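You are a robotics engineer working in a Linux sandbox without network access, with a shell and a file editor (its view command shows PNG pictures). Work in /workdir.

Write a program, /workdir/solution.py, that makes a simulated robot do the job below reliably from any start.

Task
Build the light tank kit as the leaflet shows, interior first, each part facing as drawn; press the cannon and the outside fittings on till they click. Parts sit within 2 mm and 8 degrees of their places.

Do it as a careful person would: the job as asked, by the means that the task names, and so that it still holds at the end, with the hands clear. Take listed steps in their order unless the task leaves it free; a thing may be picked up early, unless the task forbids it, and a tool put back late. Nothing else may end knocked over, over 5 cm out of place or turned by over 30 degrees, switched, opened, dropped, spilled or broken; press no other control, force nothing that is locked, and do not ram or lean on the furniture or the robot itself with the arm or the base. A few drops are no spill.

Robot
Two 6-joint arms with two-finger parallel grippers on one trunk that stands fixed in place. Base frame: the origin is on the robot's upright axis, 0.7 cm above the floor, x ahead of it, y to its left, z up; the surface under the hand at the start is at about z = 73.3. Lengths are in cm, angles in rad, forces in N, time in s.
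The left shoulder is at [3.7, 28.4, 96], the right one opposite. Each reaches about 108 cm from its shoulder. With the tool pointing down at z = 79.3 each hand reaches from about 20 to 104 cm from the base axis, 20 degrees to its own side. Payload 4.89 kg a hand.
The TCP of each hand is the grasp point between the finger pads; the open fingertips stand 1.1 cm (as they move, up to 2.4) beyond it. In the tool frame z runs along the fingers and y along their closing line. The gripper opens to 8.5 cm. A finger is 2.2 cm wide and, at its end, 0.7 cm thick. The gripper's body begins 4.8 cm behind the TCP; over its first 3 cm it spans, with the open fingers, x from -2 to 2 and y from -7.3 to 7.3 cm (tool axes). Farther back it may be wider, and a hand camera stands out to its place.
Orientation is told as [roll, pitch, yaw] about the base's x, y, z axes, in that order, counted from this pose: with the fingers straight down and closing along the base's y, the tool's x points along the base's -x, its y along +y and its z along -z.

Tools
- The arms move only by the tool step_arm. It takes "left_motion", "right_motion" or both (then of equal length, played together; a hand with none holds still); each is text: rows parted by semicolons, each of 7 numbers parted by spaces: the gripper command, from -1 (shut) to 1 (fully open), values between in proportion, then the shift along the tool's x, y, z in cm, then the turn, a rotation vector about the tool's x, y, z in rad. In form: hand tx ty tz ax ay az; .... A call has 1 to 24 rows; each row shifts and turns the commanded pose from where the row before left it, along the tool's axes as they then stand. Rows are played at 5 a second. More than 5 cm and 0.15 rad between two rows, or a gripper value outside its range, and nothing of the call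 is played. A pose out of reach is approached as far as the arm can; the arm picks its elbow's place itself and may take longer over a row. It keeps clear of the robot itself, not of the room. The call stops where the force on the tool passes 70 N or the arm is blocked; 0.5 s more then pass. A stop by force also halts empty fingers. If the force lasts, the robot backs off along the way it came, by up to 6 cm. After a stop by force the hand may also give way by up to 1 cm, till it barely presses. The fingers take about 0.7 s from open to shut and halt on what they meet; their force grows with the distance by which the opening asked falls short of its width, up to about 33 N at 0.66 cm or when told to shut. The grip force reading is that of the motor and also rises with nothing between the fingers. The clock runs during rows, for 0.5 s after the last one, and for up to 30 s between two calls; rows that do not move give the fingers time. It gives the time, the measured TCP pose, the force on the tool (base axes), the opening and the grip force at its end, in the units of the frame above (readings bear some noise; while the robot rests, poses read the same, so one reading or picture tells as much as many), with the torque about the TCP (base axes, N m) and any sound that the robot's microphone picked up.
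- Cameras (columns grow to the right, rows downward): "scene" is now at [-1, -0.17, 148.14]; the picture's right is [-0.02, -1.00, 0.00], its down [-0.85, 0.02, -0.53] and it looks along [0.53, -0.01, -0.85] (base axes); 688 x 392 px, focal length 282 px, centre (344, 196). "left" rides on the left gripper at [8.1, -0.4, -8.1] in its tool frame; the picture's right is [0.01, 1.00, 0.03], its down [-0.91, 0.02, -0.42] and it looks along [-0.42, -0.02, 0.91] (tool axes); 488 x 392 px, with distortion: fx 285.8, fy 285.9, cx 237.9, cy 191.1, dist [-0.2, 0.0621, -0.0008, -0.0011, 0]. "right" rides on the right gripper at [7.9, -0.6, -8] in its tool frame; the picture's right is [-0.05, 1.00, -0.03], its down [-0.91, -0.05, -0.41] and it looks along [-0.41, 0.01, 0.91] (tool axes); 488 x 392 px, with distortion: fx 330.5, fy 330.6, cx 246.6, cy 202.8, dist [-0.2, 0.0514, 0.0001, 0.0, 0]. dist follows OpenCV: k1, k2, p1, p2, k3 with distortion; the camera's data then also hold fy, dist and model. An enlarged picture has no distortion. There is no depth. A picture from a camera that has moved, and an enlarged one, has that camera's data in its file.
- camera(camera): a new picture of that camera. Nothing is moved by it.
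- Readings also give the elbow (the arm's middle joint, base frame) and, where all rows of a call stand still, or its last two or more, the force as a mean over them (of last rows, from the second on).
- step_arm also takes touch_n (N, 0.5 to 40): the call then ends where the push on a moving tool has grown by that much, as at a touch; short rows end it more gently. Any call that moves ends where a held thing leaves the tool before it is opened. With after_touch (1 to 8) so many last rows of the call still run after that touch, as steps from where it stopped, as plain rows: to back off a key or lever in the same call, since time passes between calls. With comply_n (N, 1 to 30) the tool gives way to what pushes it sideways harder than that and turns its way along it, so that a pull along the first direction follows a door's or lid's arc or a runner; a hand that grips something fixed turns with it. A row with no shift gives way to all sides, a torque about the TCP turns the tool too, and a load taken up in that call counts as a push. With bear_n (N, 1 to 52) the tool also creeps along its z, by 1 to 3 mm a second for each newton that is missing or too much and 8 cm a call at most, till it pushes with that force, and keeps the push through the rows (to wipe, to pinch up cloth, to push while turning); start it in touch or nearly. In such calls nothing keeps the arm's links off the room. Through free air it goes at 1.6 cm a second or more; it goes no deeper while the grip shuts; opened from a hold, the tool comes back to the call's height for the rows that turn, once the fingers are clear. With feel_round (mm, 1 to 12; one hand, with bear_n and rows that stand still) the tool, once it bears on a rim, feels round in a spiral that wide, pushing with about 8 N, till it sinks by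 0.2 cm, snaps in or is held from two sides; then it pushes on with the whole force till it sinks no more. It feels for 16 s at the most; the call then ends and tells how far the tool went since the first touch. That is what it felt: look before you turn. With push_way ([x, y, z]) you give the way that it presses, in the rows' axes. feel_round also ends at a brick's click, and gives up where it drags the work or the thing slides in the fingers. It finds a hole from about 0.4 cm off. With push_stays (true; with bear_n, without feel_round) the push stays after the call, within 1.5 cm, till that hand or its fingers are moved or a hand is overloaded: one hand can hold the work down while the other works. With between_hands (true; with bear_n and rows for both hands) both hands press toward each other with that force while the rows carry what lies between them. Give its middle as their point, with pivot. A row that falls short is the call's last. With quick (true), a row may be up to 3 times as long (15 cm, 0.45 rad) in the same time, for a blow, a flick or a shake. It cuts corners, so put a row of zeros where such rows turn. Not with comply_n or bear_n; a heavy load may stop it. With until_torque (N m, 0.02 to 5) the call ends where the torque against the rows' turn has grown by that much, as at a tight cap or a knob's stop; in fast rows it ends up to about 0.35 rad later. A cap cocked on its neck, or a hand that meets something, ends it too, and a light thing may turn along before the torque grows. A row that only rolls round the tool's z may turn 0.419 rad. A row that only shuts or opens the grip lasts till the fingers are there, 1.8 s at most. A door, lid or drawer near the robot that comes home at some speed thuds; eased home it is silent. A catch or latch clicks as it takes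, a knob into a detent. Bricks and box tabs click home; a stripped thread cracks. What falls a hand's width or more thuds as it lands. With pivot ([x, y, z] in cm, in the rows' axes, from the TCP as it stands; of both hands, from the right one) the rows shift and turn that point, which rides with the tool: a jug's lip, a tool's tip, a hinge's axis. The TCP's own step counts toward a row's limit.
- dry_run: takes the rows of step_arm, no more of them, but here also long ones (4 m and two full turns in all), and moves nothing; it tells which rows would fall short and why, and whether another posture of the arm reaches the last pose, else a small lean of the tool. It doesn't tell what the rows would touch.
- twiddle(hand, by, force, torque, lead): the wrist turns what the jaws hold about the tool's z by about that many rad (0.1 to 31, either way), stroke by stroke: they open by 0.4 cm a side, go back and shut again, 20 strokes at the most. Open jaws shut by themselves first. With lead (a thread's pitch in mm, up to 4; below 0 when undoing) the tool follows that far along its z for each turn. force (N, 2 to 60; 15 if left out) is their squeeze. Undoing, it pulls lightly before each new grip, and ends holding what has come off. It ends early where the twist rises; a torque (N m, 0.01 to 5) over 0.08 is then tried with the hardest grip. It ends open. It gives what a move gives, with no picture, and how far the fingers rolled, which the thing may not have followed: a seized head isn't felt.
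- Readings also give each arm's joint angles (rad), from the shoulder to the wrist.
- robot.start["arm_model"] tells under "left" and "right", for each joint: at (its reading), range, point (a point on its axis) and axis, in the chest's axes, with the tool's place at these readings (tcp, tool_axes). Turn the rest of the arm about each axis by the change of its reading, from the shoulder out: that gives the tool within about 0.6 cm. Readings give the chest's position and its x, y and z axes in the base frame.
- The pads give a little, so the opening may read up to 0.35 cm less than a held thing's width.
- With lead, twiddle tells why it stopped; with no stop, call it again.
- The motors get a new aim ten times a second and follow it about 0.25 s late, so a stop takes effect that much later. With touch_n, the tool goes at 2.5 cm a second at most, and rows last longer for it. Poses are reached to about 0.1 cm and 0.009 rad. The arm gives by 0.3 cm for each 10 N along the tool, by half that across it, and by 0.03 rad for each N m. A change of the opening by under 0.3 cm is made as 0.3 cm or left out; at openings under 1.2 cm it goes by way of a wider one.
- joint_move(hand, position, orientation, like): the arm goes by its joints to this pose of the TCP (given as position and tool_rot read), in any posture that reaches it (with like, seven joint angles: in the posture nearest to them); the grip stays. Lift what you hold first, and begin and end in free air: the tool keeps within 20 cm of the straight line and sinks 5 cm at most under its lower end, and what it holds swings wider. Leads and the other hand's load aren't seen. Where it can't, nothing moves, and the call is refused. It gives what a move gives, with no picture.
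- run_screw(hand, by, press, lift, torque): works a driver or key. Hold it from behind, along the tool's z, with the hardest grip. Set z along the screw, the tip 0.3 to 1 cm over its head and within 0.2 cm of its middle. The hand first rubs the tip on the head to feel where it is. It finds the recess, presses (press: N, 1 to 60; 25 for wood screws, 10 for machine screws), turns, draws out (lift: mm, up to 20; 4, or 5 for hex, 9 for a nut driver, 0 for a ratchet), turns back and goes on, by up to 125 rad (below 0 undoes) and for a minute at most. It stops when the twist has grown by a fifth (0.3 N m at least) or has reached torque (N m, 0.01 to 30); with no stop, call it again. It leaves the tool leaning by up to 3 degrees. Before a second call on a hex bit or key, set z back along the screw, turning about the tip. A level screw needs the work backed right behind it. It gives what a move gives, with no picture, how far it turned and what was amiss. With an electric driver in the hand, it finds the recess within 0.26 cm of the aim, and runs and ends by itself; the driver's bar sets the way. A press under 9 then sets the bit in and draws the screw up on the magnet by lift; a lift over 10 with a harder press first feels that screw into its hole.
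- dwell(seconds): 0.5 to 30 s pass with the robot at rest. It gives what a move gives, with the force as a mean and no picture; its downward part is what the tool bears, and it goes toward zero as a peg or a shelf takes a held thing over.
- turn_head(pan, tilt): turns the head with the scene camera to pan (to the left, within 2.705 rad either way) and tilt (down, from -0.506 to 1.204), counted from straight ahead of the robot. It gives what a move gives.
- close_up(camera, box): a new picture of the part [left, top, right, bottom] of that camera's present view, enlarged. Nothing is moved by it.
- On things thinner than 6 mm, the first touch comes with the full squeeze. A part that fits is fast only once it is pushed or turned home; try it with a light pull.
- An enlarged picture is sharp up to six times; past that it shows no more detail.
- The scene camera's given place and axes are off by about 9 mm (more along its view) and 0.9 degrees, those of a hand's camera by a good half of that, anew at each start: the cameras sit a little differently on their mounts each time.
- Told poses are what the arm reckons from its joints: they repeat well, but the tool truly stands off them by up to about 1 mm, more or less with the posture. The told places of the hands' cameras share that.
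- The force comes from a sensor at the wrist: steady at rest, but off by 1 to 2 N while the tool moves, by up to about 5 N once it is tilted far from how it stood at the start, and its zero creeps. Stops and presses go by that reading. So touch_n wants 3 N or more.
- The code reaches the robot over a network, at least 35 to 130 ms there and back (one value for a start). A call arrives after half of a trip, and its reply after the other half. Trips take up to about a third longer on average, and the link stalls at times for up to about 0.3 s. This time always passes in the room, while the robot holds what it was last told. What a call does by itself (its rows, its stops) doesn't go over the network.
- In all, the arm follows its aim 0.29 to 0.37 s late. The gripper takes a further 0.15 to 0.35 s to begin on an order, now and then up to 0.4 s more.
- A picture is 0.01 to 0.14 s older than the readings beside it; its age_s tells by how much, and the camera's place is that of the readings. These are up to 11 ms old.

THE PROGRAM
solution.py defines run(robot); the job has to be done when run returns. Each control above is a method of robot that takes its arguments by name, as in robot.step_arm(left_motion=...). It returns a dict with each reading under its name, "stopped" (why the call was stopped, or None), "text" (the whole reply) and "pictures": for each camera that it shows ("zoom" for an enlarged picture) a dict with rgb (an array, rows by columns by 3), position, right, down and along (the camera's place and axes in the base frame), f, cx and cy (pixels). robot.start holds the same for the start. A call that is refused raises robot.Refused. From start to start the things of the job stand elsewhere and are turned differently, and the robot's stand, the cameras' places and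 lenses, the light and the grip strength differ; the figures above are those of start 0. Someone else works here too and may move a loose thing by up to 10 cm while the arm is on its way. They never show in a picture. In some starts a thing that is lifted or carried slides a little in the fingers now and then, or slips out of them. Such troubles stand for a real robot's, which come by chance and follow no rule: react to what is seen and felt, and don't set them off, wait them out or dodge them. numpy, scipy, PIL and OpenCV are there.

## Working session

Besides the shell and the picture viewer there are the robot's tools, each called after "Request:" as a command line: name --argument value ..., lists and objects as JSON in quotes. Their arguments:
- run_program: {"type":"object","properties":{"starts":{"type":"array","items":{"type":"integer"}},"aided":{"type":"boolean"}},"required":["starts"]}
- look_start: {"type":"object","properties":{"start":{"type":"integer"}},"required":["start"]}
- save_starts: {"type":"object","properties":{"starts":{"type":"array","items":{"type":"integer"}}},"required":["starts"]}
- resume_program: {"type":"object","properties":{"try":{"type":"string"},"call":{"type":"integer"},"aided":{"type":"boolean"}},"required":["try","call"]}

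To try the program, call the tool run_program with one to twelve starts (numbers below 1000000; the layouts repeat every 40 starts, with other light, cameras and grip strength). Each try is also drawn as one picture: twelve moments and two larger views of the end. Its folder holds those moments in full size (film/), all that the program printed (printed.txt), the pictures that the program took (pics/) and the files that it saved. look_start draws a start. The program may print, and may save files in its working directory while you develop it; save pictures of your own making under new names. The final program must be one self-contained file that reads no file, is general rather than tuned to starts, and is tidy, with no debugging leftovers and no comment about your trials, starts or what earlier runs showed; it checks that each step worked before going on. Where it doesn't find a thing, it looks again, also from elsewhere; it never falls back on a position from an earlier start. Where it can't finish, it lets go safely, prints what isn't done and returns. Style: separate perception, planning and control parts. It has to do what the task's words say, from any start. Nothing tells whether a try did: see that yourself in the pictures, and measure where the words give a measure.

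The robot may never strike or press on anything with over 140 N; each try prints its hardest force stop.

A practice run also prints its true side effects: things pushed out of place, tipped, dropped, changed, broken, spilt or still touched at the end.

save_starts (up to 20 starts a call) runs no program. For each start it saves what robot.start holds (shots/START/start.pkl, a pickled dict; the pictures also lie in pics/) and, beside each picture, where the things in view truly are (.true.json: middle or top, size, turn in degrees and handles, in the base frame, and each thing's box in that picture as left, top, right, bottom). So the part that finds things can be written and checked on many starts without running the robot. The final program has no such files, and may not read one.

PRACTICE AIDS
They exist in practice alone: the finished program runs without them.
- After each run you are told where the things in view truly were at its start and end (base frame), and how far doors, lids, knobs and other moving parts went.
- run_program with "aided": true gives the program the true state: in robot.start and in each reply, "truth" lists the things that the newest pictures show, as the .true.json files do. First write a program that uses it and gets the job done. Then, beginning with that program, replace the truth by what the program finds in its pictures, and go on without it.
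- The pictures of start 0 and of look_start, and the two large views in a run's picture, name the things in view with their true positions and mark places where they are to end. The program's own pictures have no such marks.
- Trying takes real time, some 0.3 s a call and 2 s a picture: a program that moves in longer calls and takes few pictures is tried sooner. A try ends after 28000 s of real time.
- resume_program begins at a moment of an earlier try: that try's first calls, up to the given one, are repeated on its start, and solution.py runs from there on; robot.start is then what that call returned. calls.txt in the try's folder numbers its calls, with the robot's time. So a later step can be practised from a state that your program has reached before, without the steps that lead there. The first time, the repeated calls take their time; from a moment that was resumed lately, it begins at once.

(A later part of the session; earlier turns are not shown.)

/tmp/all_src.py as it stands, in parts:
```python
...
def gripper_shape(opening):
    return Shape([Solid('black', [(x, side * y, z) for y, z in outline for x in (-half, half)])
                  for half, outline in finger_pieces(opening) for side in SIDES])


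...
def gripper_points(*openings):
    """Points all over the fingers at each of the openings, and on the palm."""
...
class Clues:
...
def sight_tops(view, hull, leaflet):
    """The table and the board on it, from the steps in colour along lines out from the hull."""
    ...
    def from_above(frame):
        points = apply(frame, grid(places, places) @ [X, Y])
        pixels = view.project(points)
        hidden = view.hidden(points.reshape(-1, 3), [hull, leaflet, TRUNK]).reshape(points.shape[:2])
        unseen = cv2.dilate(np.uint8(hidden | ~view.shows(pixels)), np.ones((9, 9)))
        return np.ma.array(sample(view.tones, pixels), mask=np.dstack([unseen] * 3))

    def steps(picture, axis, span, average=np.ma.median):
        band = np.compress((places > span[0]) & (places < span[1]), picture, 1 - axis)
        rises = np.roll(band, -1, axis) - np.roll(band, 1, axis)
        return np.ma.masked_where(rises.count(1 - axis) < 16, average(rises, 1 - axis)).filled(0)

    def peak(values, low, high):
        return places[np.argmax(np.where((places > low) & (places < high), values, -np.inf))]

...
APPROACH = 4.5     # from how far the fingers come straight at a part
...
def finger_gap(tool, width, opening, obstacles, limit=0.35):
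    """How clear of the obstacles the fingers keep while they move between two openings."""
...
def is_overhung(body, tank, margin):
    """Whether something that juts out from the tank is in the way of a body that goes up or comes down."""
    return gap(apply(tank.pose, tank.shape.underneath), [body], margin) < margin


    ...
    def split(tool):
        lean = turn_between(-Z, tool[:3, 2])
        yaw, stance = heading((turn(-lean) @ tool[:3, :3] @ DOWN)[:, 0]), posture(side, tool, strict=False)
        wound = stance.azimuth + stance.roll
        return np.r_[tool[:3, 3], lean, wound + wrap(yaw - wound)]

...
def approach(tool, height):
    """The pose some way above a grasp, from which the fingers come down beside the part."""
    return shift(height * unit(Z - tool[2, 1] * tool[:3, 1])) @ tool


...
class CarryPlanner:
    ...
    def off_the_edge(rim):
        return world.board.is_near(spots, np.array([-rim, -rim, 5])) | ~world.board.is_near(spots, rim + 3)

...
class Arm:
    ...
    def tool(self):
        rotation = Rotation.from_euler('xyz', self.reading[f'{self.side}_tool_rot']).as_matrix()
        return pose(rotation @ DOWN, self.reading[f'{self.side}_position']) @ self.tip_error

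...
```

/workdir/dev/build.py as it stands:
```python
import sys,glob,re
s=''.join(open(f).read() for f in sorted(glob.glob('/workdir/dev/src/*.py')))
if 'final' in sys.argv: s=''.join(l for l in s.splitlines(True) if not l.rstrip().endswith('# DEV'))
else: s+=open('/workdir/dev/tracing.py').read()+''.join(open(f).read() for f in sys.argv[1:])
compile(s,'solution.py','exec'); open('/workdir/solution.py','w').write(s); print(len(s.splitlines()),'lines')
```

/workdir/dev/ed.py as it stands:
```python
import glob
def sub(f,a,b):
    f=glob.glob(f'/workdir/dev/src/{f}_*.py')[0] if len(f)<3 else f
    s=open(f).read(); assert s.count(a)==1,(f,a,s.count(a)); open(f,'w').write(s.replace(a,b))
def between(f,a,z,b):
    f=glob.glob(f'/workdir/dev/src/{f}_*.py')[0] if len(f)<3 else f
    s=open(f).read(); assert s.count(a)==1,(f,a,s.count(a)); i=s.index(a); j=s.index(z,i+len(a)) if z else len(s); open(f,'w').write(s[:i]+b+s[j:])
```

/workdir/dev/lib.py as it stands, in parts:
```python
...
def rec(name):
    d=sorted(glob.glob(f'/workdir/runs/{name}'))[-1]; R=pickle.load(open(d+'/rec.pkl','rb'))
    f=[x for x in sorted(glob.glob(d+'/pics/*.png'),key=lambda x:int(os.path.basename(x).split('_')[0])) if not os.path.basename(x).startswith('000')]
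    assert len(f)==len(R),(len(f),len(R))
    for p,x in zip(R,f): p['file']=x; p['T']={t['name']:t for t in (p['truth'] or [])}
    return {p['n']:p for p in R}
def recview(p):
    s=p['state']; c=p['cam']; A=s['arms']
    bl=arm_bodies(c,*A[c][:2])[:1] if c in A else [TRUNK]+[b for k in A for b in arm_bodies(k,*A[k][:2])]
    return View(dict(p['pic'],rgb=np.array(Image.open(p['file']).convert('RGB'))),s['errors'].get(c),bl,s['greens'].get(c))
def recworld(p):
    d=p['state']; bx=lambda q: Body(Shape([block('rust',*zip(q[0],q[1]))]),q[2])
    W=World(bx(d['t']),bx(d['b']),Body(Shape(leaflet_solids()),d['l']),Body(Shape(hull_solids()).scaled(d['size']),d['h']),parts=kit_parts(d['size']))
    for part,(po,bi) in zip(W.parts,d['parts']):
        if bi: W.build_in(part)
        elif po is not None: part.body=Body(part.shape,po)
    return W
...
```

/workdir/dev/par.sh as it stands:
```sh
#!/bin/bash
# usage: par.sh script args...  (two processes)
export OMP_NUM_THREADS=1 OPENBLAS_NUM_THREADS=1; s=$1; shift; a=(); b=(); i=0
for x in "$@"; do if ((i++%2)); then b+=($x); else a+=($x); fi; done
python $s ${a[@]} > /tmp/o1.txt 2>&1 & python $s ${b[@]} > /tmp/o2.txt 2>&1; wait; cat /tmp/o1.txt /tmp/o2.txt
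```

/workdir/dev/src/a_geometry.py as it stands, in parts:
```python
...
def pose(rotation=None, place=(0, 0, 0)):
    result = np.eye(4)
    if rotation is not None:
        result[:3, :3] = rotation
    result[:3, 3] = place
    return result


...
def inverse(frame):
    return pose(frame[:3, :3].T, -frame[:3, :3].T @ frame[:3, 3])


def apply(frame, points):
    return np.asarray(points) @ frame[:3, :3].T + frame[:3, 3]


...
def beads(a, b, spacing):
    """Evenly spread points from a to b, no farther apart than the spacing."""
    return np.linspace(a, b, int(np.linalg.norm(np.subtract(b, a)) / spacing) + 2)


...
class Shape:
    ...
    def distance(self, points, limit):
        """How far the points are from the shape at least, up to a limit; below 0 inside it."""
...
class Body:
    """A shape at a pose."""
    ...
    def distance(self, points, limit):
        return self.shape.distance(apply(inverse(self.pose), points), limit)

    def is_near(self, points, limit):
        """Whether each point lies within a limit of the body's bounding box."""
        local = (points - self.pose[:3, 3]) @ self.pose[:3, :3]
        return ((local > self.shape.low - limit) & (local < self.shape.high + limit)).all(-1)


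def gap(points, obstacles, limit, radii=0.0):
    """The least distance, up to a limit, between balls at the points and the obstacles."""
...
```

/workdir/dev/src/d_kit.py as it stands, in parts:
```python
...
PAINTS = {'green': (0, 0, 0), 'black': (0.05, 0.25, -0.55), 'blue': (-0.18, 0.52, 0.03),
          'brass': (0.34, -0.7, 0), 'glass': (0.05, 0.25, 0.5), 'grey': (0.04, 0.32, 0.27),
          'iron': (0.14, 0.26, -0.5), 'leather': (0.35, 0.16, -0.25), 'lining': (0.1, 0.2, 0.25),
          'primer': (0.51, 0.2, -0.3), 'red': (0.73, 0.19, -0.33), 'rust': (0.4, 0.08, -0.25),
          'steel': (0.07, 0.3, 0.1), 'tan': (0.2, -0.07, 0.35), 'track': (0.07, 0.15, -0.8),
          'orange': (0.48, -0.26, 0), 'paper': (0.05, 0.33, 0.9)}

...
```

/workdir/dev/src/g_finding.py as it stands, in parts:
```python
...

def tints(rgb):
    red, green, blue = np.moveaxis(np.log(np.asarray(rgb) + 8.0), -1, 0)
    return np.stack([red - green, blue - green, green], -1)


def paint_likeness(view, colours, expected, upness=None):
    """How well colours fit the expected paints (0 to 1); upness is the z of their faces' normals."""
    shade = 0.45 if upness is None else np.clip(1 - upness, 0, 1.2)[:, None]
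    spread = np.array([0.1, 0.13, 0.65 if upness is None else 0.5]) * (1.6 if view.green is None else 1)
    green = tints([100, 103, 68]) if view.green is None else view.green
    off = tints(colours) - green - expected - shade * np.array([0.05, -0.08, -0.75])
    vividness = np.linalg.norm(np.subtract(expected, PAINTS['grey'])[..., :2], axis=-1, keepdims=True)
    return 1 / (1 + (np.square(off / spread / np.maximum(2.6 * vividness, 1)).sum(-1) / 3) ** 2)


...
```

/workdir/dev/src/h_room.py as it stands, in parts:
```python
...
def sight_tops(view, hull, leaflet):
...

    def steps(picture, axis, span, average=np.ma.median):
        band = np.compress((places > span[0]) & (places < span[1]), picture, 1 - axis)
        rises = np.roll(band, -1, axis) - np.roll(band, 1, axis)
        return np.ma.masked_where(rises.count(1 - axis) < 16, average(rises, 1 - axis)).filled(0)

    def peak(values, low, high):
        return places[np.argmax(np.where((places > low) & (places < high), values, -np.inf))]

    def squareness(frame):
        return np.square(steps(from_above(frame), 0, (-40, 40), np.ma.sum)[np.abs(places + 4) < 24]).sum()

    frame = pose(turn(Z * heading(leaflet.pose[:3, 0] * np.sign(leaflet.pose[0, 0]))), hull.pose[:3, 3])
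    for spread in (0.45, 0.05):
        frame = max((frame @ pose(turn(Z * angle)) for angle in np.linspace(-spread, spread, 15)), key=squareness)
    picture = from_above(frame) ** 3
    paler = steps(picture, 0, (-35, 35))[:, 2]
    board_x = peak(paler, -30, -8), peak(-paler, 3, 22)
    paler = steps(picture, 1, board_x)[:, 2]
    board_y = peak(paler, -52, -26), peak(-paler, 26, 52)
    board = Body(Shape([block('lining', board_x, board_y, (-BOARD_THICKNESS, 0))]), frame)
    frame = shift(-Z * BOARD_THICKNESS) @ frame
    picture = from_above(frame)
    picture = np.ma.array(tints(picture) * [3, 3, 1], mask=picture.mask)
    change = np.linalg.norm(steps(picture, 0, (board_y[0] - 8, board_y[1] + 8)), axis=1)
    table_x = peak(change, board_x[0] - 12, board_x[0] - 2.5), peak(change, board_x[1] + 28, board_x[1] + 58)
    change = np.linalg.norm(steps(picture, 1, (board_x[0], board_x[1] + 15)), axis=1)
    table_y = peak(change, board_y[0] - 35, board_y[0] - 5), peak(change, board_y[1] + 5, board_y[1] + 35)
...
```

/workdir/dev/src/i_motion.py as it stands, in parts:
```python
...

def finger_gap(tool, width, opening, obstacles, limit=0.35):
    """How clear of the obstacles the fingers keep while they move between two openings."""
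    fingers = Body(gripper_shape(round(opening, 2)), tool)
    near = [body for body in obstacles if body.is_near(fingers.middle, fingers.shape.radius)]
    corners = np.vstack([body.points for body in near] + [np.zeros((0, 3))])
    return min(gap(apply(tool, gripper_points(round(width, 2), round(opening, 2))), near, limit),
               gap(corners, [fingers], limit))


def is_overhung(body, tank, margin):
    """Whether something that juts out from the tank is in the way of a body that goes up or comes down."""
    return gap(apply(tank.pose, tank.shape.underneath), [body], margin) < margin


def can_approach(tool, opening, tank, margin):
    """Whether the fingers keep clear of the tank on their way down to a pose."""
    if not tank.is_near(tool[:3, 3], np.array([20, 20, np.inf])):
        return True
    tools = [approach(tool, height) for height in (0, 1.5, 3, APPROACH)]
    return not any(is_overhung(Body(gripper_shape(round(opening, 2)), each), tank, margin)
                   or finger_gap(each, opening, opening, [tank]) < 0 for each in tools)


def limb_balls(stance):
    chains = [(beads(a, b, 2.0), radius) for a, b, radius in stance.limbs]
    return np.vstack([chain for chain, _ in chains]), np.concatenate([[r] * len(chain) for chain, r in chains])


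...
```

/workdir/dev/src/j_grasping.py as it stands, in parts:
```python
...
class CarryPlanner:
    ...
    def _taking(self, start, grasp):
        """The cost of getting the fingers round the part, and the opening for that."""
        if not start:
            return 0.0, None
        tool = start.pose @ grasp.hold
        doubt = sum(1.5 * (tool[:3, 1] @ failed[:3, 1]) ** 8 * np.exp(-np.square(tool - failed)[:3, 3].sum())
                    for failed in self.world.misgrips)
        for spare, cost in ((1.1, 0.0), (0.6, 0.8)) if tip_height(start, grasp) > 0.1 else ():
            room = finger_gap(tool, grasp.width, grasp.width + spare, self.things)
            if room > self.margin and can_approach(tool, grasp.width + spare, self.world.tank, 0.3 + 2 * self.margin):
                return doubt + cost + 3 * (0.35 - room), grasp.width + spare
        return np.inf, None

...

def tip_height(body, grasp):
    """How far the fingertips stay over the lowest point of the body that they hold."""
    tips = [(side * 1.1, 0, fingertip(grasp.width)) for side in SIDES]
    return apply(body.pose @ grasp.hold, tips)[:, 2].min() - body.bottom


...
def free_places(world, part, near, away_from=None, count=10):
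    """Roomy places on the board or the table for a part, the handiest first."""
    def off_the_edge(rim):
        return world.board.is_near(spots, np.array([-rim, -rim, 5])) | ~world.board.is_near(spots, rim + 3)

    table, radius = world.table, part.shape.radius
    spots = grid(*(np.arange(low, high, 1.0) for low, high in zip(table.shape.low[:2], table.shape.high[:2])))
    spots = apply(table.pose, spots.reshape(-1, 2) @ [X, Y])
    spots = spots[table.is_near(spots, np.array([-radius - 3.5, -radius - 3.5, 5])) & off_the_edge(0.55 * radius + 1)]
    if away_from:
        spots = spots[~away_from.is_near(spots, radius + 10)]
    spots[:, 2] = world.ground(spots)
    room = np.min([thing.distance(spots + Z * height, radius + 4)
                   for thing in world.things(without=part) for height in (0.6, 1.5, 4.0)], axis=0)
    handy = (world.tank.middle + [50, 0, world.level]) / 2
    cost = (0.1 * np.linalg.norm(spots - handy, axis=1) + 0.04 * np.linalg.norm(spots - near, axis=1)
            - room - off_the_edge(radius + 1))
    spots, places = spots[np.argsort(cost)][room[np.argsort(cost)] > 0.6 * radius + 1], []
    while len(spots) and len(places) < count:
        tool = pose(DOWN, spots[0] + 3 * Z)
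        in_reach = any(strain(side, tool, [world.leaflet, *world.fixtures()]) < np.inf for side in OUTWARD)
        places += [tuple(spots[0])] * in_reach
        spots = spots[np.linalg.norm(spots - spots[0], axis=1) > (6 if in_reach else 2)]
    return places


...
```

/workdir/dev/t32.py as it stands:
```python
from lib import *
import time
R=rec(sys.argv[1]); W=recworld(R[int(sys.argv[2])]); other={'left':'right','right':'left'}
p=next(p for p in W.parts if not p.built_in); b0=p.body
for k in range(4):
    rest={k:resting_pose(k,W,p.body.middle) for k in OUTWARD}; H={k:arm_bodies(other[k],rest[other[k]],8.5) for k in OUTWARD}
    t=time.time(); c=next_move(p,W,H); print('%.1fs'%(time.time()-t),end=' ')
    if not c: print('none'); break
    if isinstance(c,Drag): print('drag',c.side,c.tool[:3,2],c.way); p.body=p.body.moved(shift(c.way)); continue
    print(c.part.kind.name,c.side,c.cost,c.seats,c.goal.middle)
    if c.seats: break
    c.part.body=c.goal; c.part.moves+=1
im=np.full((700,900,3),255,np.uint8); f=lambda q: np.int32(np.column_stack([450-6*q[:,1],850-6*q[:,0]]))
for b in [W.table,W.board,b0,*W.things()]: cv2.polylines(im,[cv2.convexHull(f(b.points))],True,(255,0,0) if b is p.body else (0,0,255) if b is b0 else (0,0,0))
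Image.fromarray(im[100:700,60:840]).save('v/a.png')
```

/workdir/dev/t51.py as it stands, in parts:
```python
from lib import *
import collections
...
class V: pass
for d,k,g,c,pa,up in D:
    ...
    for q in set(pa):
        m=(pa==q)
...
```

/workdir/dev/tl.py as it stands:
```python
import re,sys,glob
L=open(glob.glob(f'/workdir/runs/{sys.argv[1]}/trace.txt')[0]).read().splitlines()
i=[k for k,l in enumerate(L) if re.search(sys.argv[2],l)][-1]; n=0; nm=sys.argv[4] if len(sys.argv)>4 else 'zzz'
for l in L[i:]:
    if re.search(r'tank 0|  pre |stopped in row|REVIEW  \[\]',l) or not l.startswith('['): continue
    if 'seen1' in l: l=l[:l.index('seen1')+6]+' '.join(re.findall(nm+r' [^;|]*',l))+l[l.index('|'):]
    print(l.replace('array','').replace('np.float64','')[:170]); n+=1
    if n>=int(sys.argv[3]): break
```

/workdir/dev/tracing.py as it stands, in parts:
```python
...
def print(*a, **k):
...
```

```bash
cd /workdir/dev; cat > e18.py <<'EOF'
from ed import *
between('h','    def steps(picture, axis, span','    def peak(','''    def steps(picture, axis, span, average=np.ma.median):
        band = np.compress((places > span[0]) & (places < span[1]), picture, 1 - axis)
        rises = np.roll(band, -1, axis) - np.roll(band, 1, axis)
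        return np.ma.masked_where(rises.count(1 - axis) < 16, average(rises, 1 - axis)).filled(0)

    def paling(shades, span):
        """The steps from line to line in their palest stretches, which no part covers."""
        band = shades[:, (places > span[0]) & (places < span[1])]
        palest = np.sort(band.filled(0))[np.arange(len(band)), -1 - band.count(1) // 7]
        return np.gradient(np.ma.masked_where(band.count(1) < 16, palest ** 3)).filled(0)

''')
between('h','    picture = from_above(frame) ** 3\n','    board_y = peak','''    blue = from_above(frame)[..., 2]
    paler = paling(blue, (-35, 35))
    board_x = peak(paler, -30, -8), peak(-paler, 3, 22)
    paler = paling(blue.T, board_x)
''')
# colours
sub('d',"'brass': (0.34, -0.7, 0)","'brass': (0.37, -0.85, 0)")
sub('d',"'orange': (0.48, -0.26, 0)","'orange': (0.47, -0.38, 0)")
sub('d',"'red': (0.73, 0.19, -0.33), 'rust': (0.4, 0.08, -0.25)","'red': (0.76, 0.17, -0.33), 'rust': (0.45, 0.05, -0.25)")
sub('g','''    off = tints(colours) - green - expected - shade * np.array([0.05, -0.08, -0.75])
''','''    seen = tints(colours) - green - shade * np.array([0.05, -0.08, -0.75])
    off = np.maximum(seen, FAINTEST) - np.maximum(expected, FAINTEST)
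''')
sub('g','''def tints(rgb):''','''FAINTEST = (-np.inf, -0.62, -np.inf)    # blues below this tint are not told apart


def tints(rgb):''')
# swept approach
between('i','def finger_gap(','def is_overhung(','''def finger_gap(tool, width, opening, obstacles, limit=0.35, lifts=(0,)):
    """How clear of the obstacles the fingers keep between two openings, at some heights over a pose."""
    fingers = Body(gripper_shape(round(opening, 2)), tool)
    near = [body for body in obstacles if body.is_near(fingers.middle, fingers.shape.radius)]
    corners = np.vstack([body.points for body in near] + [np.zeros((0, 3))])
    points = apply(tool, gripper_points(round(width, 2), round(opening, 2)))
    ways = np.array([(approach(tool, lift) - tool)[:3, 3] for lift in lifts])[:, None]
    return min(gap(np.vstack(points + ways), near, limit), gap(np.vstack(corners - ways), [fingers], limit))


''')
between('i','''    """Whether the fingers keep clear of the tank on their way down to a pose."""''','def limb_balls','''    """Whether the fingers, on their way down to a pose, keep as clear of the tank as they end up."""
    if not tank.is_near(tool[:3, 3], np.array([20, 20, np.inf])):
        return True
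    fingers = [Body(gripper_shape(round(opening, 2)), approach(tool, lift)) for lift in beads(0, APPROACH, 1.6)]
    return (not any(is_overhung(each, tank, margin) for each in fingers)
            and finger_gap(tool, opening, opening, [tank], lifts=beads(0.4, APPROACH, 0.5))
            > 0.8 * finger_gap(tool, opening, opening, [tank]) - 0.02)


''')
sub('j','''        doubt = sum(1.5 * (tool[:3, 1] @ failed[:3, 1]) ** 8 * np.exp(-np.square(tool - failed)[:3, 3].sum())
                    for failed in self.world.misgrips)
        for spare, cost in ((1.1, 0.0), (0.6, 0.8)) if tip_height(start, grasp) > 0.1 else ():
''','''        doubt = 1.5 * sum(grasp_likeness(tool, failed) for failed in self.world.misgrips)
        if tip_height(start, grasp) < 0.1 or doubt > 2.2 and not self.daring:
            return np.inf, None
        for spare, cost in ((1.1, 0.0), (0.6, 0.8)):
''')
sub('j','def tip_height(','''def grasp_likeness(tool, other):
    """How alike two tool poses are in their place, their closing line and their lean (0 to 1)."""
    between = inverse(tool) @ other
    return np.exp(-np.square(between[:3, 3]).sum()) * between[1, 1] ** 8 * (1 + between[2, 2] ** 8) / 2


def tip_height(''')
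sub('j',"            - room - off_the_edge(radius + 1))","            - room - 0.4 * world.tank.distance(spots + 4 * Z, 10) - off_the_edge(radius + 1))")
EOF
python e18.py; python lint.py; grep -n "^def beads" -A4 src/a_geometry.py; grep -n "def distance" -A14 src/a_geometry.py | head -n 18; cat > t58.py <<'EOF'
from lib import *
for d in sys.argv[1:]:
    R=rec(d); n=[n for n,p in R.items() if 'from_head' in p['where'] and 'calibrate_cameras' in p['where']][-1]
    W=recworld(R[n+1]); t,b=sight_tops(recview(R[n]),W.tank,W.leaflet); e=np.abs(b.points-recworld(R[n+20]).board.points).max()
    print(d[9:],'%.1f'%e,*([(b.shape.high-b.shape.low)[:2]] if e>.7 else []),end='; ')
EOF
./par.sh t58.py $(cd ../runs; ls -d 016* 018* 020* 021* 026* 028* 014_start{27,9,17,22,3,8})
```

```text
undefined set() blank3 0 2636
85:def beads(a, b, spacing):
86-    """Evenly spread points from a to b, no farther apart than the spacing."""
87-    return np.linspace(a, b, int(np.linalg.norm(np.subtract(b, a)) / spacing) + 2)
88-
89-
193:    def distance(self, points, limit):
194-        """How far the points are from the shape at least, up to a limit; below 0 inside it."""
195-        result = np.full(len(points), float(limit))
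196-        near = (points.max(0) > self.bounds[:, 0] - limit) & (points.min(0) < self.bounds[:, 1] + limit)
197-        for index in np.flatnonzero(near.all(1)):
198-            from_box = np.linalg.norm(points - np.clip(points, *self.bounds[index]), axis=1)
199-            planes, which = self.planes[index], from_box < limit
200-            outside = (points[which] @ planes[:, :3].T + planes[:, 3]).max(1)
201-            outside = np.where(outside > 0, np.maximum(outside, from_box[which]), outside)
202-            result[which] = np.minimum(result[which], outside)
203-        return result
204-
205-    def outline(self, eye, spacing, aside, wanted=None):
206-        """Points on the edges that show from the eye, their directions and how plainly they show.
207-
--
278:    def distance(self, points, limit):
279-        return self.shape.distance(apply(inverse(self.pose), points), limit)
17 0.1; 27 0.3; 8 0.5; 1 0.4; 39 0.6; 11 0.5; 2 0.3; 36 0.7 [29.  73.5]; 14 0.4; 16 0.4; 19 0.4; 25 0.4; 15 0.3; 21 0.4; 24 0.4; 28 0.2; 30 0.2; 32 0.3; 34 0.3; 37 0.5; 67 4.0 [31. 78.]; 69 0.4; 72 0.5; 74 0.3; 76 0.1; 78 0.5; 22 0.4; 3 0.4; 9 0.4; 2 0.3; 10 0.2; 12 0.2; 25 0.4; 13 0.5; 15 0.3; 18 0.4; 20 0.5; 36 0.3; 18 0.3; 23 0.4; 26 0.4; 29 0.3; 31 0.5; 33 0.6; 35 0.4; 65 0.7 [29.5 75.5]; 68 0.4; 71 0.5; 73 0.4; 75 0.3; 77 0.3; 
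```

```bash
cd /workdir/dev; cat > mg.py <<'EOF'
import re,sys,glob,collections
S=collections.defaultdict(list)
for g in sys.argv[1:]:
  for f in sorted(glob.glob(f'/workdir/runs/{g}/trace.txt')):
    d=f.split('/')[3][1:].replace('_start','/'); last={}; cur='hull'
    for l in open(f):
        n=re.match(r'\[ *\d+ p(\d+)',l); n=n and n[1]
        if re.search(r'seen[24]|STRAY',l):
            for k,v in re.findall(r'([a-z][a-z ]*?) (\d\.\d\d) ',l.split(']',1)[1].replace('seen2','').replace('seen4','')): last[k]=(max(float(v),last.get(k,(0,))[0] if 'STRAY' in l else 0),d+'p'+n)
        if m:=re.search(r'CARRY (.*?) (left|right)',l): cur=m[1]; S['see'].append((*last.get(cur,(9,'')),cur))
        for tag in ('pre','tank','load','seated'):
            if m:=re.search(r'\]   %s (\d\.\d\d)'%tag,l): S[tag].append((float(m[1]),d+'p'+n,cur))
for k,v in S.items(): print(k,len(v),*['%.2f@%s %s;'%x for x in sorted(x for x in v if x[0]>(.12 if k=='pre' else -1))[:12]])
EOF
python mg.py '020*' '021*' '028*'
```

```text
pre 788 0.30@28/69p186 drum; 0.33@20/13p162 crate; 0.33@28/77p149 crate; 0.36@20/36p151 crate; 0.36@21/15p175 crate; 0.36@21/23p177 drum; 0.37@20/15p43 seat; 0.37@28/73p148 crate; 0.38@21/15p43 seat; 0.39@21/23p182 drum; 0.39@21/23p58 seat; 0.39@28/72p157 crate;
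see 725 0.32@21/23p176 drum; 0.32@28/67p212 searchlight; 0.35@28/69p185 drum; 0.38@28/67p69 engine; 0.41@21/23p194 drum; 0.42@28/73p172 drum; 0.43@21/23p189 drum; 0.43@28/73p177 drum; 0.45@21/23p181 drum; 0.46@28/67p138 cannon; 0.46@28/74p50 shell bin; 0.46@28/78p141 drum;
load 1211 0.11@20/15p145 hatch; 0.18@20/15p144 hatch; 0.19@21/15p235 drum; 0.20@20/18p199 drum; 0.21@20/15p142 hatch; 0.21@20/18p171 drum; 0.22@20/18p122 cupola; 0.22@21/15p199 drum; 0.22@28/71p179 drum; 0.23@20/25p58 radiator; 0.24@20/18p125 cupola; 0.24@20/18p245 drum;
tank 1211 0.40@20/15p168 hatch; 0.40@21/29p163 searchlight; 0.40@21/29p164 searchlight; 0.41@20/15p323 hatch; 0.41@20/18p243 drum; 0.41@20/18p245 drum; 0.42@21/29p169 searchlight; 0.42@21/29p182 searchlight; 0.43@20/14p161 drum; 0.43@20/18p244 drum; 0.43@21/29p187 searchlight; 0.43@21/29p194 searchlight;
seated 534 0.26@21/23p185 drum; 0.30@28/71p39 seat; 0.31@21/24p50 seat; 0.34@20/20p40 seat; 0.34@28/77p41 seat; 0.35@28/65p59 radiator; 0.35@28/67p41 seat; 0.35@28/67p82 radiator; 0.35@28/75p46 seat; 0.36@21/23p61 seat; 0.36@21/28p61 radiator; 0.37@20/36p154 crate;
```

```bash
cd /workdir/dev; python tl.py 028_start67 'p210\]  seen' 12 searchlight; python t51.py | tail -n 17 | grep "drum\|shell\|crate\|fuel\|exhaust"; (./par.sh t17.py 0 3 11 25 29 34 36 39 | tr '\n' '|')
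```

```text
[1822 p210]  seen2 searchlight 0.35 [ 89.9 -25.   75.6] t39 | unseen []
[1831 p212]  seen4 searchlight 0.32 [ 89.8 -25.1  75.6] t33 | unseen []
[1844 p212]  STRAY searchlight 0.20 (([ 89.9, -24.6,  75.4]), ([ 0.49,  0.85, -0.2 ]))
[1845 p212] CARRY searchlight right c3.7 t18/15 X z0.34 w2.13 f0.00 o1.1 MOVE [65.31  8.61 76.3 ]
[1865 p213] SETBACK the fingers did not get hold of it
[1882 p222]  seen1 | unseen ['searchlight']
[1895 p224]  seen2 searchlight 0.32 [ 90.  -25.3  75.6] t38 | unseen []
[1904 p226]  seen4 searchlight 0.27 [ 89.8 -25.2  75.6] t18 | unseen []
[1915 p226]  STRAY searchlight 0.24 (([ 89.9, -25.2,  75.6]), ([-0.44, -0.54,  0.71]))
[1938 p235]  seen1 | unseen ['searchlight']
[1953 p244]  seen1 | unseen ['searchlight']
[1964 p246]  seen2  | unseen ['searchlight']
shell bin 60 0.87 0.77@17 0.79@13 0.80@18 0.80@18
fuel cell 59 0.88 0.74@8 0.76@34 0.78@34 0.78@67
exhaust deck 54 0.83 0.70@72 0.71@16 0.71@9 0.72@26
crate 92 0.90 0.38@28 0.47@77 0.48@13 0.50@15
drum 88 0.94 0.83@71 0.86@20 0.86@23 0.86@77
0 50s |11 45s |29 48s |36 51s |3 47s |25 55s turret deck DRAG|34 55s |39 47s |
```

```bash
cd /workdir/dev; python t32.py 028_start74 178; python t32.py 028_start74 173; python build.py; cp -r src bak/src_f; (OMP_NUM_THREADS=1 nohup python t17.py $(seq 0 39) > /tmp/t17.txt 2>&1 &)
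```

```text
1.4s drum left 6.165470068061793 False [32.279  8.695 75.246]
0.1s drum left 0.7151442255591693 True [42.858  5.906 80.114]
2.4s drum right 0.8083009254497497 False [32.279  8.695 74.833]
0.3s drum left 3.8261816463258893 False [32.279  8.695 75.246]
0.0s drum left 0.7151442255591693 True [42.858  5.906 80.114]
2718 lines
```

Request:
run_program --starts '[67,69,74,40,41,42,43,44,45,46,47,79]' --aided true

```text
start 67: the simulator could not run this start; take another

start 69: the simulator could not run this start; take another

start 74: the simulator could not run this start; take another

start 40: the simulator could not run this start; take another

start 41: the simulator could not run this start; take another

start 42: the simulator could not run this start; take another

start 43: the simulator could not run this start; take another

start 44: the simulator could not run this start; take another

start 45: the simulator could not run this start; take another

start 46: the simulator could not run this start; take another

start 47: the simulator could not run this start; take another

start 79: the simulator could not run this start; take another
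```

```bash
df -h /workdir /tmp | cat; du -sh /workdir/runs; free -m; ps aux --sort=-rss | head -n 5 | cut -c1-160; cat /tmp/t17.txt | tr '\n' '|'; ls /workdir/runs | tail -n 4
```

```text
Filesystem      Size  Used Avail Use% Mounted on
/dev/vda        252G  7.3G   74G   9% /
/dev/vda        252G  7.3G   74G   9% /
5.6G	/workdir/runs
               total        used        free      shared  buff/cache   available
Mem:            3984         720        2951          13         579        3264
Swap:              0           0           0
USER       PID %CPU %MEM    VSZ   RSS TTY      STAT START   TIME COMMAND
root         1  0.3  0.3  68668 15440 ?        S<Ll Jan04   4:21 /process_api --firecracker-init --addr 0.0.0.0:2024 --max-ws-buffer-size 32768 --block-local-co
agent      450  0.0  0.1   6308  5264 ?        Ss   Jan04   0:00 bash /dev/fd/3
0 51s |1 56s |2 291s grille d l c4.2 t0/0 X z1.39 f0.45 o1.1 28s|029_start67
029_start69
029_start74
029_start79
```

```bash
pkill -f t17.py; cd /workdir/runs; for d in 029_start{67,40,79}; do ls $d | tr '\n' ' '; tail -n 2 $d/trace.txt 2>/dev/null | cut -c1-120; cat $d/printed.txt 2>/dev/null | tail -n 3; done; dmesg 2>/dev/null | tail -n 5 | cut -c1-200
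```

```text
pics printed.txt solution.py trace.txt [ 406 p31]  seen2 crate 0.64 [63.7 35.3 76.1] t0; gearbox 0.53 [63.4 39.8 77. ] t0; cupola 0.57 [67.9 41.4 75.7] t23 | u
[ 413 p31] CARRY gearbox left c0.9 t0/0 Y z1.99 w3.30 f0.00 o1.1 SEAT
pics printed.txt solution.py trace.txt [ 133 p20] TIPS [np.float64(-0.021), np.float64(0.039)]
[ 375 p32]  seen1 turret deck 0.86; nose deck 0.85; cannon 0.86; exhaust deck 0.80; turret 0.79; grille deck 0.77; radia
pics printed.txt solution.py trace.txt [ 138 p20] TIPS [np.float64(0.041), np.float64(0.051)]
[ 385 p30]  seen1 turret deck 0.86; grille deck 0.78; turret 0.77; cannon 0.74; exhaust deck 0.69; engine 0.69; crate 0.
```

Request:
run_program --starts '[67,69,74,40,41,42,43,44,79]' --aided true

```text
start 67: the program ran to its end; ended at 1764 s after 810 calls; force stops 0; side effects: none; picture: runs/030_start67/film.png
truly, at the start (base frame, cm): tank lower hull middle [76.1, 19.1, 77.7], turned -49.0 degrees; model gearbox middle [63.4, 39.8, 77.0], turned 105.0 degrees; model seat middle [41.1, 38.1, 76.2], turned -13.0 degrees; shell bin middle [96.2, -1.4, 77.1], turned 119.0 degrees; model engine middle [94.5, -20.1, 77.0], turned -40.0 degrees; model radiator middle [66.1, 2.6, 77.0], turned 132.0 degrees; model fuel cell middle [56.2, 44.7, 77.0], turned -114.0 degrees; tank nose deck middle [103.8, -12.8, 76.5], turned 96.0 degrees; tank turret deck middle [86.0, -8.8, 76.5], turned 165.0 degrees; tank grille deck middle [58.1, 28.6, 76.2], turned -51.0 degrees; tank exhaust deck middle [52.2, 34.4, 76.5], turned 152.0 degrees; tank turret middle [74.3, -12.7, 76.9], turned -24.0 degrees; model cannon middle [51.4, 20.9, 76.2], turned -57.0 degrees; tank cupola middle [68.0, 41.4, 75.7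], turned -128.0 degrees; model searchlight middle [89.9, -25.1, 76.0], turned -34.0 degrees; round tank hatch middle [59.2, 11.3, 75.9], turned 40.0 degrees
truly, at the end (base frame, cm): tank lower hull middle [69.0, 13.3, 77.7], turned -51.0 degrees; model gearbox middle [74.1, 7.0, 78.5], turned 129.0 degrees; model seat middle [72.2, 9.4, 78.7], turned -51.0 degrees; model engine middle [66.5, 16.3, 78.6], turned -51.0 degrees; model radiator middle [64.3, 19.0, 78.6], turned -51.0 degrees; model fuel cell middle [63.1, 20.5, 78.5], turned 129.0 degrees; tank nose deck middle [73.9, 7.2, 80.7], turned -51.0 degrees; tank turret deck middle [70.3, 11.7, 80.7], turned -51.0 degrees; tank grille deck middle [66.8, 15.9, 80.5], turned -50.0 degrees; tank exhaust deck middle [63.6, 20.0, 80.8], turned -51.0 degrees; tank turret middle [71.0, 10.9, 82.9], turned -50.0 degrees; model cannon middle [75.2, 5.8, 82.8], turned -51.0 degrees; tank cupola middle [70.3, 13.1, 84.7], turned 129.0 degrees; model searchlight middle [69.8, 9.7, 85.0], turned -50.0 degrees; round tank hatch middle [76.4, 8.7, 82.0], turned 10.0 degrees; model locker middle [65.9, 8.1, 80.4], turned -51.0 degrees

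start 69: the program ran to its end; ended at 1232 s after 607 calls; force stops 0; side effects: none; picture: runs/030_start69/film.png
truly, at the start (base frame, cm): tank lower hull middle [48.3, -9.4, 77.9], turned -79.0 degrees; model gearbox middle [56.6, 21.9, 77.0], turned 92.0 degrees; model seat middle [33.2, 14.8, 77.2], turned -140.0 degrees; shell bin middle [42.1, -55.4, 76.3], turned 117.0 degrees; model engine middle [56.4, -38.9, 77.1], turned 151.0 degrees; model radiator middle [56.6, 28.2, 77.1], turned -167.0 degrees; model fuel cell middle [36.7, -3.9, 77.0], turned -148.0 degrees; tank nose deck middle [37.0, -24.9, 76.5], turned 164.0 degrees; tank turret deck middle [39.7, -43.2, 76.5], turned 131.0 degrees; tank grille deck middle [47.9, 24.5, 76.2], turned 83.0 degrees; tank exhaust deck middle [47.9, 15.4, 76.6], turned -85.0 degrees; tank turret middle [45.2, -30.2, 77.0], turned -81.0 degrees; model cannon middle [37.3, 14.0, 76.2], turned 102.0 degrees; tank cupola middle [39.7, 23.1, 76.1], turned 96.0 degrees; model searchlight middle [52.1, -49.2, 75.1], turned -57.0 degrees; round tank hatch middle [55.7, 7.2, 76.0], turned 1.0 degrees
truly, at the end (base frame, cm): tank lower hull middle [48.3, -9.4, 77.9], turned -79.0 degrees; model gearbox middle [50.0, -17.8, 78.7], turned 101.0 degrees; model radiator middle [46.8, -1.8, 78.7], turned 101.0 degrees; tank nose deck middle [49.9, -17.5, 81.0], turned -79.0 degrees; tank turret deck middle [48.7, -11.5, 81.0], turned -79.0 degrees; tank grille deck middle [47.7, -5.9, 80.7], turned -79.0 degrees; tank exhaust deck middle [46.6, -0.5, 81.1], turned -79.0 degrees; tank turret middle [49.0, -12.5, 83.3], turned -78.0 degrees; model cannon middle [50.3, -19.3, 83.2], turned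 -79.0 degrees; tank cupola middle [49.4, -10.2, 85.2], turned 101.0 degrees; model searchlight middle [47.3, -13.1, 85.5], turned -80.0 degrees; round tank hatch middle [52.9, -17.4, 82.3], turned -5.0 degrees; model locker middle [54.5, -10.4, 80.6], turned 101.0 degrees; model fuel drum middle [40.9, -2.2, 81.1], turned 102.0 degrees; model locker middle [42.9, -12.6, 80.6], turned 101.0 degrees; model fuel drum middle [52.5, 0.0, 81.1], turned 101.0 degrees

start 74: the program ran to its end; ended at 1269 s after 585 calls; force stops 0; side effects: none; picture: runs/030_start74/film.png
truly, at the start (base frame, cm): tank lower hull middle [46.0, -4.5, 76.7], turned -108.0 degrees; model gearbox middle [55.3, 23.9, 75.8], turned -110.0 degrees; model seat middle [27.5, -8.9, 76.0], turned 111.0 degrees; shell bin middle [51.3, -49.8, 75.0], turned 3.0 degrees; model engine middle [53.2, -41.8, 75.9], turned 130.0 degrees; model radiator middle [55.6, 27.8, 75.9], turned -91.0 degrees; model fuel cell middle [26.6, -39.6, 75.8], turned -169.0 degrees; tank nose deck middle [37.3, -40.6, 75.3], turned 79.0 degrees; tank turret deck middle [39.4, -28.9, 75.3], turned -178.0 degrees; tank grille deck middle [45.6, 16.4, 75.0], turned 87.0 degrees; tank exhaust deck middle [31.5, -30.2, 75.4], turned 3.0 degrees; tank turret middle [47.1, 25.7, 75.8], turned -1.0 degrees; model cannon middle [36.8, 13.8, 75.0], turned 88.0 degrees; tank cupola middle [32.6, 19.1, 74.9], turned -106.0 degrees; model searchlight middle [34.7, -47.7, 74.2], turned -86.0 degrees; round tank hatch middle [57.4, 18.2, 74.7], turned -69.0 degrees
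truly, at the end (base frame, cm): tank lower hull middle [46.1, -4.4, 76.7], turned -108.0 degrees; model gearbox middle [43.3, -12.9, 77.5], turned 72.0 degrees; model radiator middle [48.6, 3.2, 77.6], turned 72.0 degrees; tank nose deck middle [43.5, -12.5, 79.9], turned -108.0 degrees; tank turret deck middle [45.4, -6.5, 79.9], turned -108.0 degrees; tank grille deck middle [47.3, -0.9, 79.6], turned -108.0 degrees; tank exhaust deck middle [49.0, 4.5, 80.0], turned -108.0 degrees; tank turret middle [45.1, -7.6, 82.3], turned -108.0 degrees; model cannon middle [42.9, -14.4, 82.2], turned -108.0 degrees; tank cupola middle [46.7, -5.7, 84.3], turned -108.0 degrees; model searchlight middle [43.4, -7.2, 84.6], turned -107.0 degrees; round tank hatch middle [46.2, -13.9, 81.3], turned -110.0 degrees; model locker middle [51.2, -8.5, 79.5], turned 72.0 degrees; model fuel drum middle [43.0, 5.9, 80.0], turned 72.0 degrees; model locker middle [39.5, -4.6, 79.5], turned -108.0 degrees; model fuel drum middle [54.7, 2.0, 80.0], turned -108.0 degrees

start 40: the simulator could not run this start; take another

start 41: the program ran to its end; ended at 1263 s after 538 calls; force stops 0; side effects: none; picture: runs/030_start41/film.png
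truly, at the start (base frame, cm): tank lower hull middle [79.9, -3.1, 77.9], turned -89.0 degrees; model gearbox middle [86.4, 29.0, 77.2], turned -171.0 degrees; model seat middle [60.6, 15.5, 77.3], turned 88.0 degrees; shell bin middle [77.1, -32.9, 77.3], turned -61.0 degrees; model engine middle [90.1, -21.6, 77.2], turned -168.0 degrees; model radiator middle [78.2, -18.0, 77.2], turned -29.0 degrees; model fuel cell middle [91.7, -15.6, 77.2], turned -64.0 degrees; tank nose deck middle [86.4, -43.4, 76.3], turned -134.0 degrees; tank turret deck middle [77.3, 20.4, 76.7], turned 94.0 degrees; tank grille deck middle [73.3, 28.4, 76.4], turned 77.0 degrees; tank exhaust deck middle [80.9, -26.7, 76.8], turned -91.0 degrees; tank turret middle [66.1, -25.0, 77.1], turned 102.0 degrees; model cannon middle [68.6, 19.0, 76.4], turned -98.0 degrees; tank cupola middle [65.3, 31.1, 76.3], turned 121.0 degrees; round tank hatch middle [87.0, 17.5, 76.1], turned 124.0 degrees; model locker middle [84.8, 22.8, 76.3], turned 104.0 degrees
truly, at the end (base frame, cm): tank lower hull middle [79.9, -3.1, 77.9], turned -89.0 degrees; model gearbox middle [80.1, -11.2, 78.7], turned 91.0 degrees; model seat middle [80.0, -8.1, 78.9], turned -89.0 degrees; model fuel cell middle [79.7, 6.2, 78.7], turned 91.0 degrees; tank nose deck middle [80.1, -10.8, 80.9], turned -89.0 degrees; tank turret deck middle [80.0, -5.1, 80.9], turned -89.0 degrees; tank grille deck middle [79.9, 0.3, 80.7], turned -89.0 degrees; tank exhaust deck middle [79.7, 5.6, 81.0], turned -89.0 degrees; tank turret middle [80.0, -6.1, 83.1], turned -89.0 degrees; model cannon middle [80.1, -12.6, 83.0], turned -89.0 degrees; tank cupola middle [80.8, -4.0, 84.9], turned 136.0 degrees; model searchlight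 middle [78.3, -6.3, 85.2], turned -89.0 degrees; round tank hatch middle [82.9, -11.2, 82.2], turned 103.0 degrees; model locker middle [85.6, -5.0, 80.6], turned -89.0 degrees; model fuel drum middle [74.1, 4.9, 81.0], turned 91.0 degrees; model locker middle [74.3, -5.2, 80.6], turned 91.0 degrees

start 42: the program ran to its end; ended at 1367 s after 602 calls; force stops 0; side effects: none; picture: runs/030_start42/film.png
truly, at the start (base frame, cm): tank lower hull middle [72.4, -1.9, 78.2], turned -107.0 degrees; model gearbox middle [76.9, 28.0, 77.4], turned -106.0 degrees; model seat middle [59.1, -8.9, 77.6], turned -63.0 degrees; shell bin middle [72.4, -37.2, 77.5], turned -99.0 degrees; model engine middle [80.0, -17.0, 77.5], turned -52.0 degrees; model radiator middle [80.4, 34.6, 77.5], turned -10.0 degrees; model fuel cell middle [87.3, -41.6, 75.7], turned -53.0 degrees; tank nose deck middle [55.8, -39.0, 76.8], turned 93.0 degrees; tank turret deck middle [72.9, -46.3, 76.1], turned 70.0 degrees; tank grille deck middle [68.4, 31.4, 76.7], turned 117.0 degrees; tank exhaust deck middle [69.7, 22.6, 77.0], turned -67.0 degrees; tank turret middle [56.5, -26.0, 77.4], turned -89.0 degrees; model cannon middle [58.5, 20.5, 76.6], turned 97.0 degrees; tank cupola middle [58.1, 36.2, 76.6], turned 38.0 degrees; model searchlight middle [65.6, -26.8, 76.4], turned -48.0 degrees; round tank hatch middle [78.0, 15.6, 76.4], turned 112.0 degrees
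truly, at the end (base frame, cm): tank lower hull middle [72.4, -1.7, 78.2], turned -106.0 degrees; model gearbox middle [70.0, -9.7, 79.0], turned 73.0 degrees; model radiator middle [74.6, 5.6, 79.1], turned -107.0 degrees; tank nose deck middle [70.2, -9.3, 81.3], turned -106.0 degrees; tank turret deck middle [71.8, -3.6, 81.3], turned -106.0 degrees; tank grille deck middle [73.4, 1.7, 81.0], turned -107.0 degrees; tank exhaust deck middle [74.9, 6.8, 81.4], turned -107.0 degrees; tank turret middle [71.6, -4.7, 83.6], turned -106.0 degrees; model cannon middle [69.7, -11.1, 83.4], turned -106.0 degrees; tank cupola middle [73.0, -2.9, 85.4], turned 28.0 degrees; model searchlight middle [69.9, -4.4, 85.7], turned -107.0 degrees; round tank hatch middle [72.8, -10.6, 82.6], turned 93.0 degrees; model locker middle [66.3, -2.0, 80.9], turned 74.0 degrees; model fuel drum middle [80.3, 4.6, 81.4], turned 73.0 degrees; model locker middle [77.3, -5.3, 80.9], turned 74.0 degrees; model fuel drum middle [69.2, 7.9, 81.4], turned 73.0 degrees

start 43: the program ran to its end; ended at 1351 s after 614 calls; force stops 0; side effects: none; picture: runs/030_start43/film.png
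truly, at the start (base frame, cm): tank lower hull middle [69.9, -3.7, 77.5], turned -84.0 degrees; model gearbox middle [80.6, 24.6, 76.7], turned 94.0 degrees; model seat middle [59.7, 28.2, 76.9], turned -75.0 degrees; shell bin middle [78.4, -35.9, 76.8], turned -143.0 degrees; model engine middle [78.7, -42.5, 76.7], turned -110.0 degrees; model radiator middle [80.5, 30.4, 76.7], turned -90.0 degrees; model fuel cell middle [83.5, -38.1, 76.3], turned 62.0 degrees; tank nose deck middle [71.7, 26.1, 76.2], turned 69.0 degrees; tank turret deck middle [67.4, -38.9, 76.2], turned 92.0 degrees; tank grille deck middle [69.5, 17.6, 75.9], turned -105.0 degrees; tank exhaust deck middle [71.6, -25.5, 76.2], turned 39.0 degrees; tank turret middle [57.7, -30.1, 76.6], turned 108.0 degrees; model cannon middle [61.4, 17.5, 75.9], turned 90.0 degrees; tank cupola middle [56.1, 20.4, 75.7], turned -163.0 degrees; model searchlight middle [60.0, -48.3, 75.1], turned -140.0 degrees; round tank hatch middle [56.7, 13.5, 75.6], turned 55.0 degrees
truly, at the end (base frame, cm): tank lower hull middle [69.9, -3.7, 77.5], turned -84.0 degrees; model gearbox middle [70.9, -12.5, 78.4], turned 96.0 degrees; model seat middle [70.5, -9.1, 78.5], turned -83.0 degrees; shell bin middle [70.1, -4.9, 78.5], turned -84.0 degrees; model engine middle [69.5, 0.5, 78.4], turned -84.0 degrees; model fuel cell middle [68.8, 6.3, 78.4], turned 97.0 degrees; tank nose deck middle [70.8, -12.0, 80.8], turned -84.0 degrees; tank turret deck middle [70.2, -5.9, 80.8], turned -84.0 degrees; tank grille deck middle [69.5, 0.0, 80.5], turned -84.0 degrees; tank exhaust deck middle [68.9, 5.5, 80.9], turned -83.0 degrees; tank turret middle [70.3, -7.0, 83.2], turned -84.0 degrees; model cannon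 middle [71.0, -14.0, 83.0], turned -84.0 degrees; tank cupola middle [71.0, -4.6, 85.1], turned -129.0 degrees; model searchlight middle [68.6, -7.4, 85.4], turned -85.0 degrees; round tank hatch middle [73.9, -12.2, 82.1], turned 51.0 degrees; model locker middle [76.2, -5.2, 80.4], turned -84.0 degrees

start 44: the program ran to its end; ended at 1211 s after 575 calls; force stops 0; side effects: none; picture: runs/030_start44/film.png
truly, at the start (base frame, cm): tank lower hull middle [56.6, -1.9, 76.6], turned 82.0 degrees; model gearbox middle [62.1, 24.9, 75.8], turned 171.0 degrees; model seat middle [48.1, 39.1, 75.1], turned -81.0 degrees; shell bin middle [60.8, -37.5, 75.9], turned -158.0 degrees; model engine middle [63.7, -31.0, 75.8], turned -162.0 degrees; model radiator middle [35.8, -14.7, 75.8], turned 118.0 degrees; model fuel cell middle [61.7, 33.1, 75.8], turned 112.0 degrees; tank nose deck middle [62.5, -48.7, 74.4], turned 143.0 degrees; tank turret deck middle [50.9, -26.2, 75.3], turned -55.0 degrees; tank grille deck middle [51.6, 18.5, 75.0], turned -98.0 degrees; tank exhaust deck middle [50.5, 29.6, 75.3], turned 86.0 degrees; tank turret middle [38.0, -37.6, 75.7], turned -1.0 degrees; model cannon middle [43.7, 19.7, 75.0], turned -96.0 degrees; tank cupola middle [63.4, 37.7, 74.0], turned 175.0 degrees; model searchlight middle [48.6, -41.1, 73.9], turned -103.0 degrees; round tank hatch middle [65.2, 18.8, 74.7], turned 70.0 degrees
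truly, at the end (base frame, cm): tank lower hull middle [56.6, -2.0, 76.6], turned 82.0 degrees; model gearbox middle [57.8, 6.6, 77.4], turned 82.0 degrees; model fuel cell middle [55.3, -11.6, 77.4], turned 82.0 degrees; tank nose deck middle [57.7, 6.1, 79.8], turned 82.0 degrees; tank turret deck middle [56.9, 0.2, 79.8], turned 82.0 degrees; tank grille deck middle [56.1, -5.5, 79.5], turned 82.0 degrees; tank exhaust deck middle [55.4, -10.9, 79.8], turned 82.0 degrees; tank turret middle [57.1, 1.2, 82.1], turned 82.0 degrees; model cannon middle [58.0, 8.1, 81.9], turned 83.0 degrees; tank cupola middle [55.9, -0.8, 84.0], turned 82.0 degrees; model searchlight middle [58.9, 1.2, 84.2], turned 82.0 degrees; round tank hatch middle [54.9, 7.0, 81.0], turned 73.0 degrees; model locker middle [51.0, 1.0, 79.4], turned 82.0 degrees; model fuel drum middle [61.3, -11.2, 79.8], turned 81.0 degrees; model locker middle [62.7, -0.6, 79.4], turned 83.0 degrees; model fuel drum middle [49.6, -9.5, 79.8], turned 82.0 degrees

start 79: the program ran to its end; ended at 1211 s after 591 calls; force stops 0; side effects: none; picture: runs/030_start79/film.png
truly, at the start (base frame, cm): tank lower hull middle [71.1, 1.4, 76.8], turned -44.0 degrees; model gearbox middle [60.9, 25.9, 76.0], turned -159.0 degrees; model seat middle [61.3, -9.3, 76.2], turned -154.0 degrees; shell bin middle [90.9, -37.3, 75.3], turned 121.0 degrees; model engine middle [94.1, -15.1, 76.1], turned 153.0 degrees; model radiator middle [90.8, -7.9, 76.1], turned -177.0 degrees; model fuel cell middle [57.2, 30.1, 76.0], turned 146.0 degrees; tank nose deck middle [95.9, -30.1, 75.4], turned 53.0 degrees; tank turret deck middle [78.2, -26.0, 75.6], turned 139.0 degrees; tank grille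 deck middle [57.9, 18.2, 75.3], turned 132.0 degrees; tank exhaust deck middle [85.0, -18.8, 75.6], turned 73.0 degrees; tank turret middle [52.2, 22.8, 76.0], turned 67.0 degrees; model cannon middle [53.0, 7.9, 75.3], turned 117.0 degrees; tank cupola middle [59.9, -2.3, 75.2], turned 138.0 degrees; round tank hatch middle [61.2, 38.5, 74.2], turned 43.0 degrees; model locker middle [64.4, 23.0, 75.2], turned 58.0 degrees
truly, at the end (base frame, cm): tank lower hull middle [71.2, 1.5, 76.8], turned -44.0 degrees; model gearbox middle [76.8, -3.9, 77.5], turned 136.0 degrees; model seat middle [74.7, -1.9, 77.7], turned -44.0 degrees; model engine middle [68.6, 4.0, 77.6], turned 136.0 degrees; model fuel cell middle [64.8, 7.6, 77.5], turned 136.0 degrees; tank nose deck middle [76.6, -3.7, 79.7], turned -44.0 degrees; tank turret deck middle [72.6, 0.1, 79.7], turned -44.0 degrees; tank grille deck middle [68.9, 3.7, 79.4], turned -44.0 degrees; tank exhaust deck middle [65.2, 7.2, 79.7], turned -44.0 degrees; tank turret middle [73.4, -0.6, 81.8], turned -44.0 degrees; model cannon middle [77.9, -5.0, 81.6], turned -44.0 degrees; tank cupola middle [72.5, 1.4, 83.5], turned -179.0 degrees; model searchlight middle [72.4, -1.9, 83.7], turned -44.0 degrees; round tank hatch middle [78.8, -2.1, 80.8], turned 42.0 degrees; model locker middle [68.9, -3.8, 79.3], turned 137.0 degrees; model fuel drum middle [69.4, 10.7, 79.7], turned 136.0 degrees
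```

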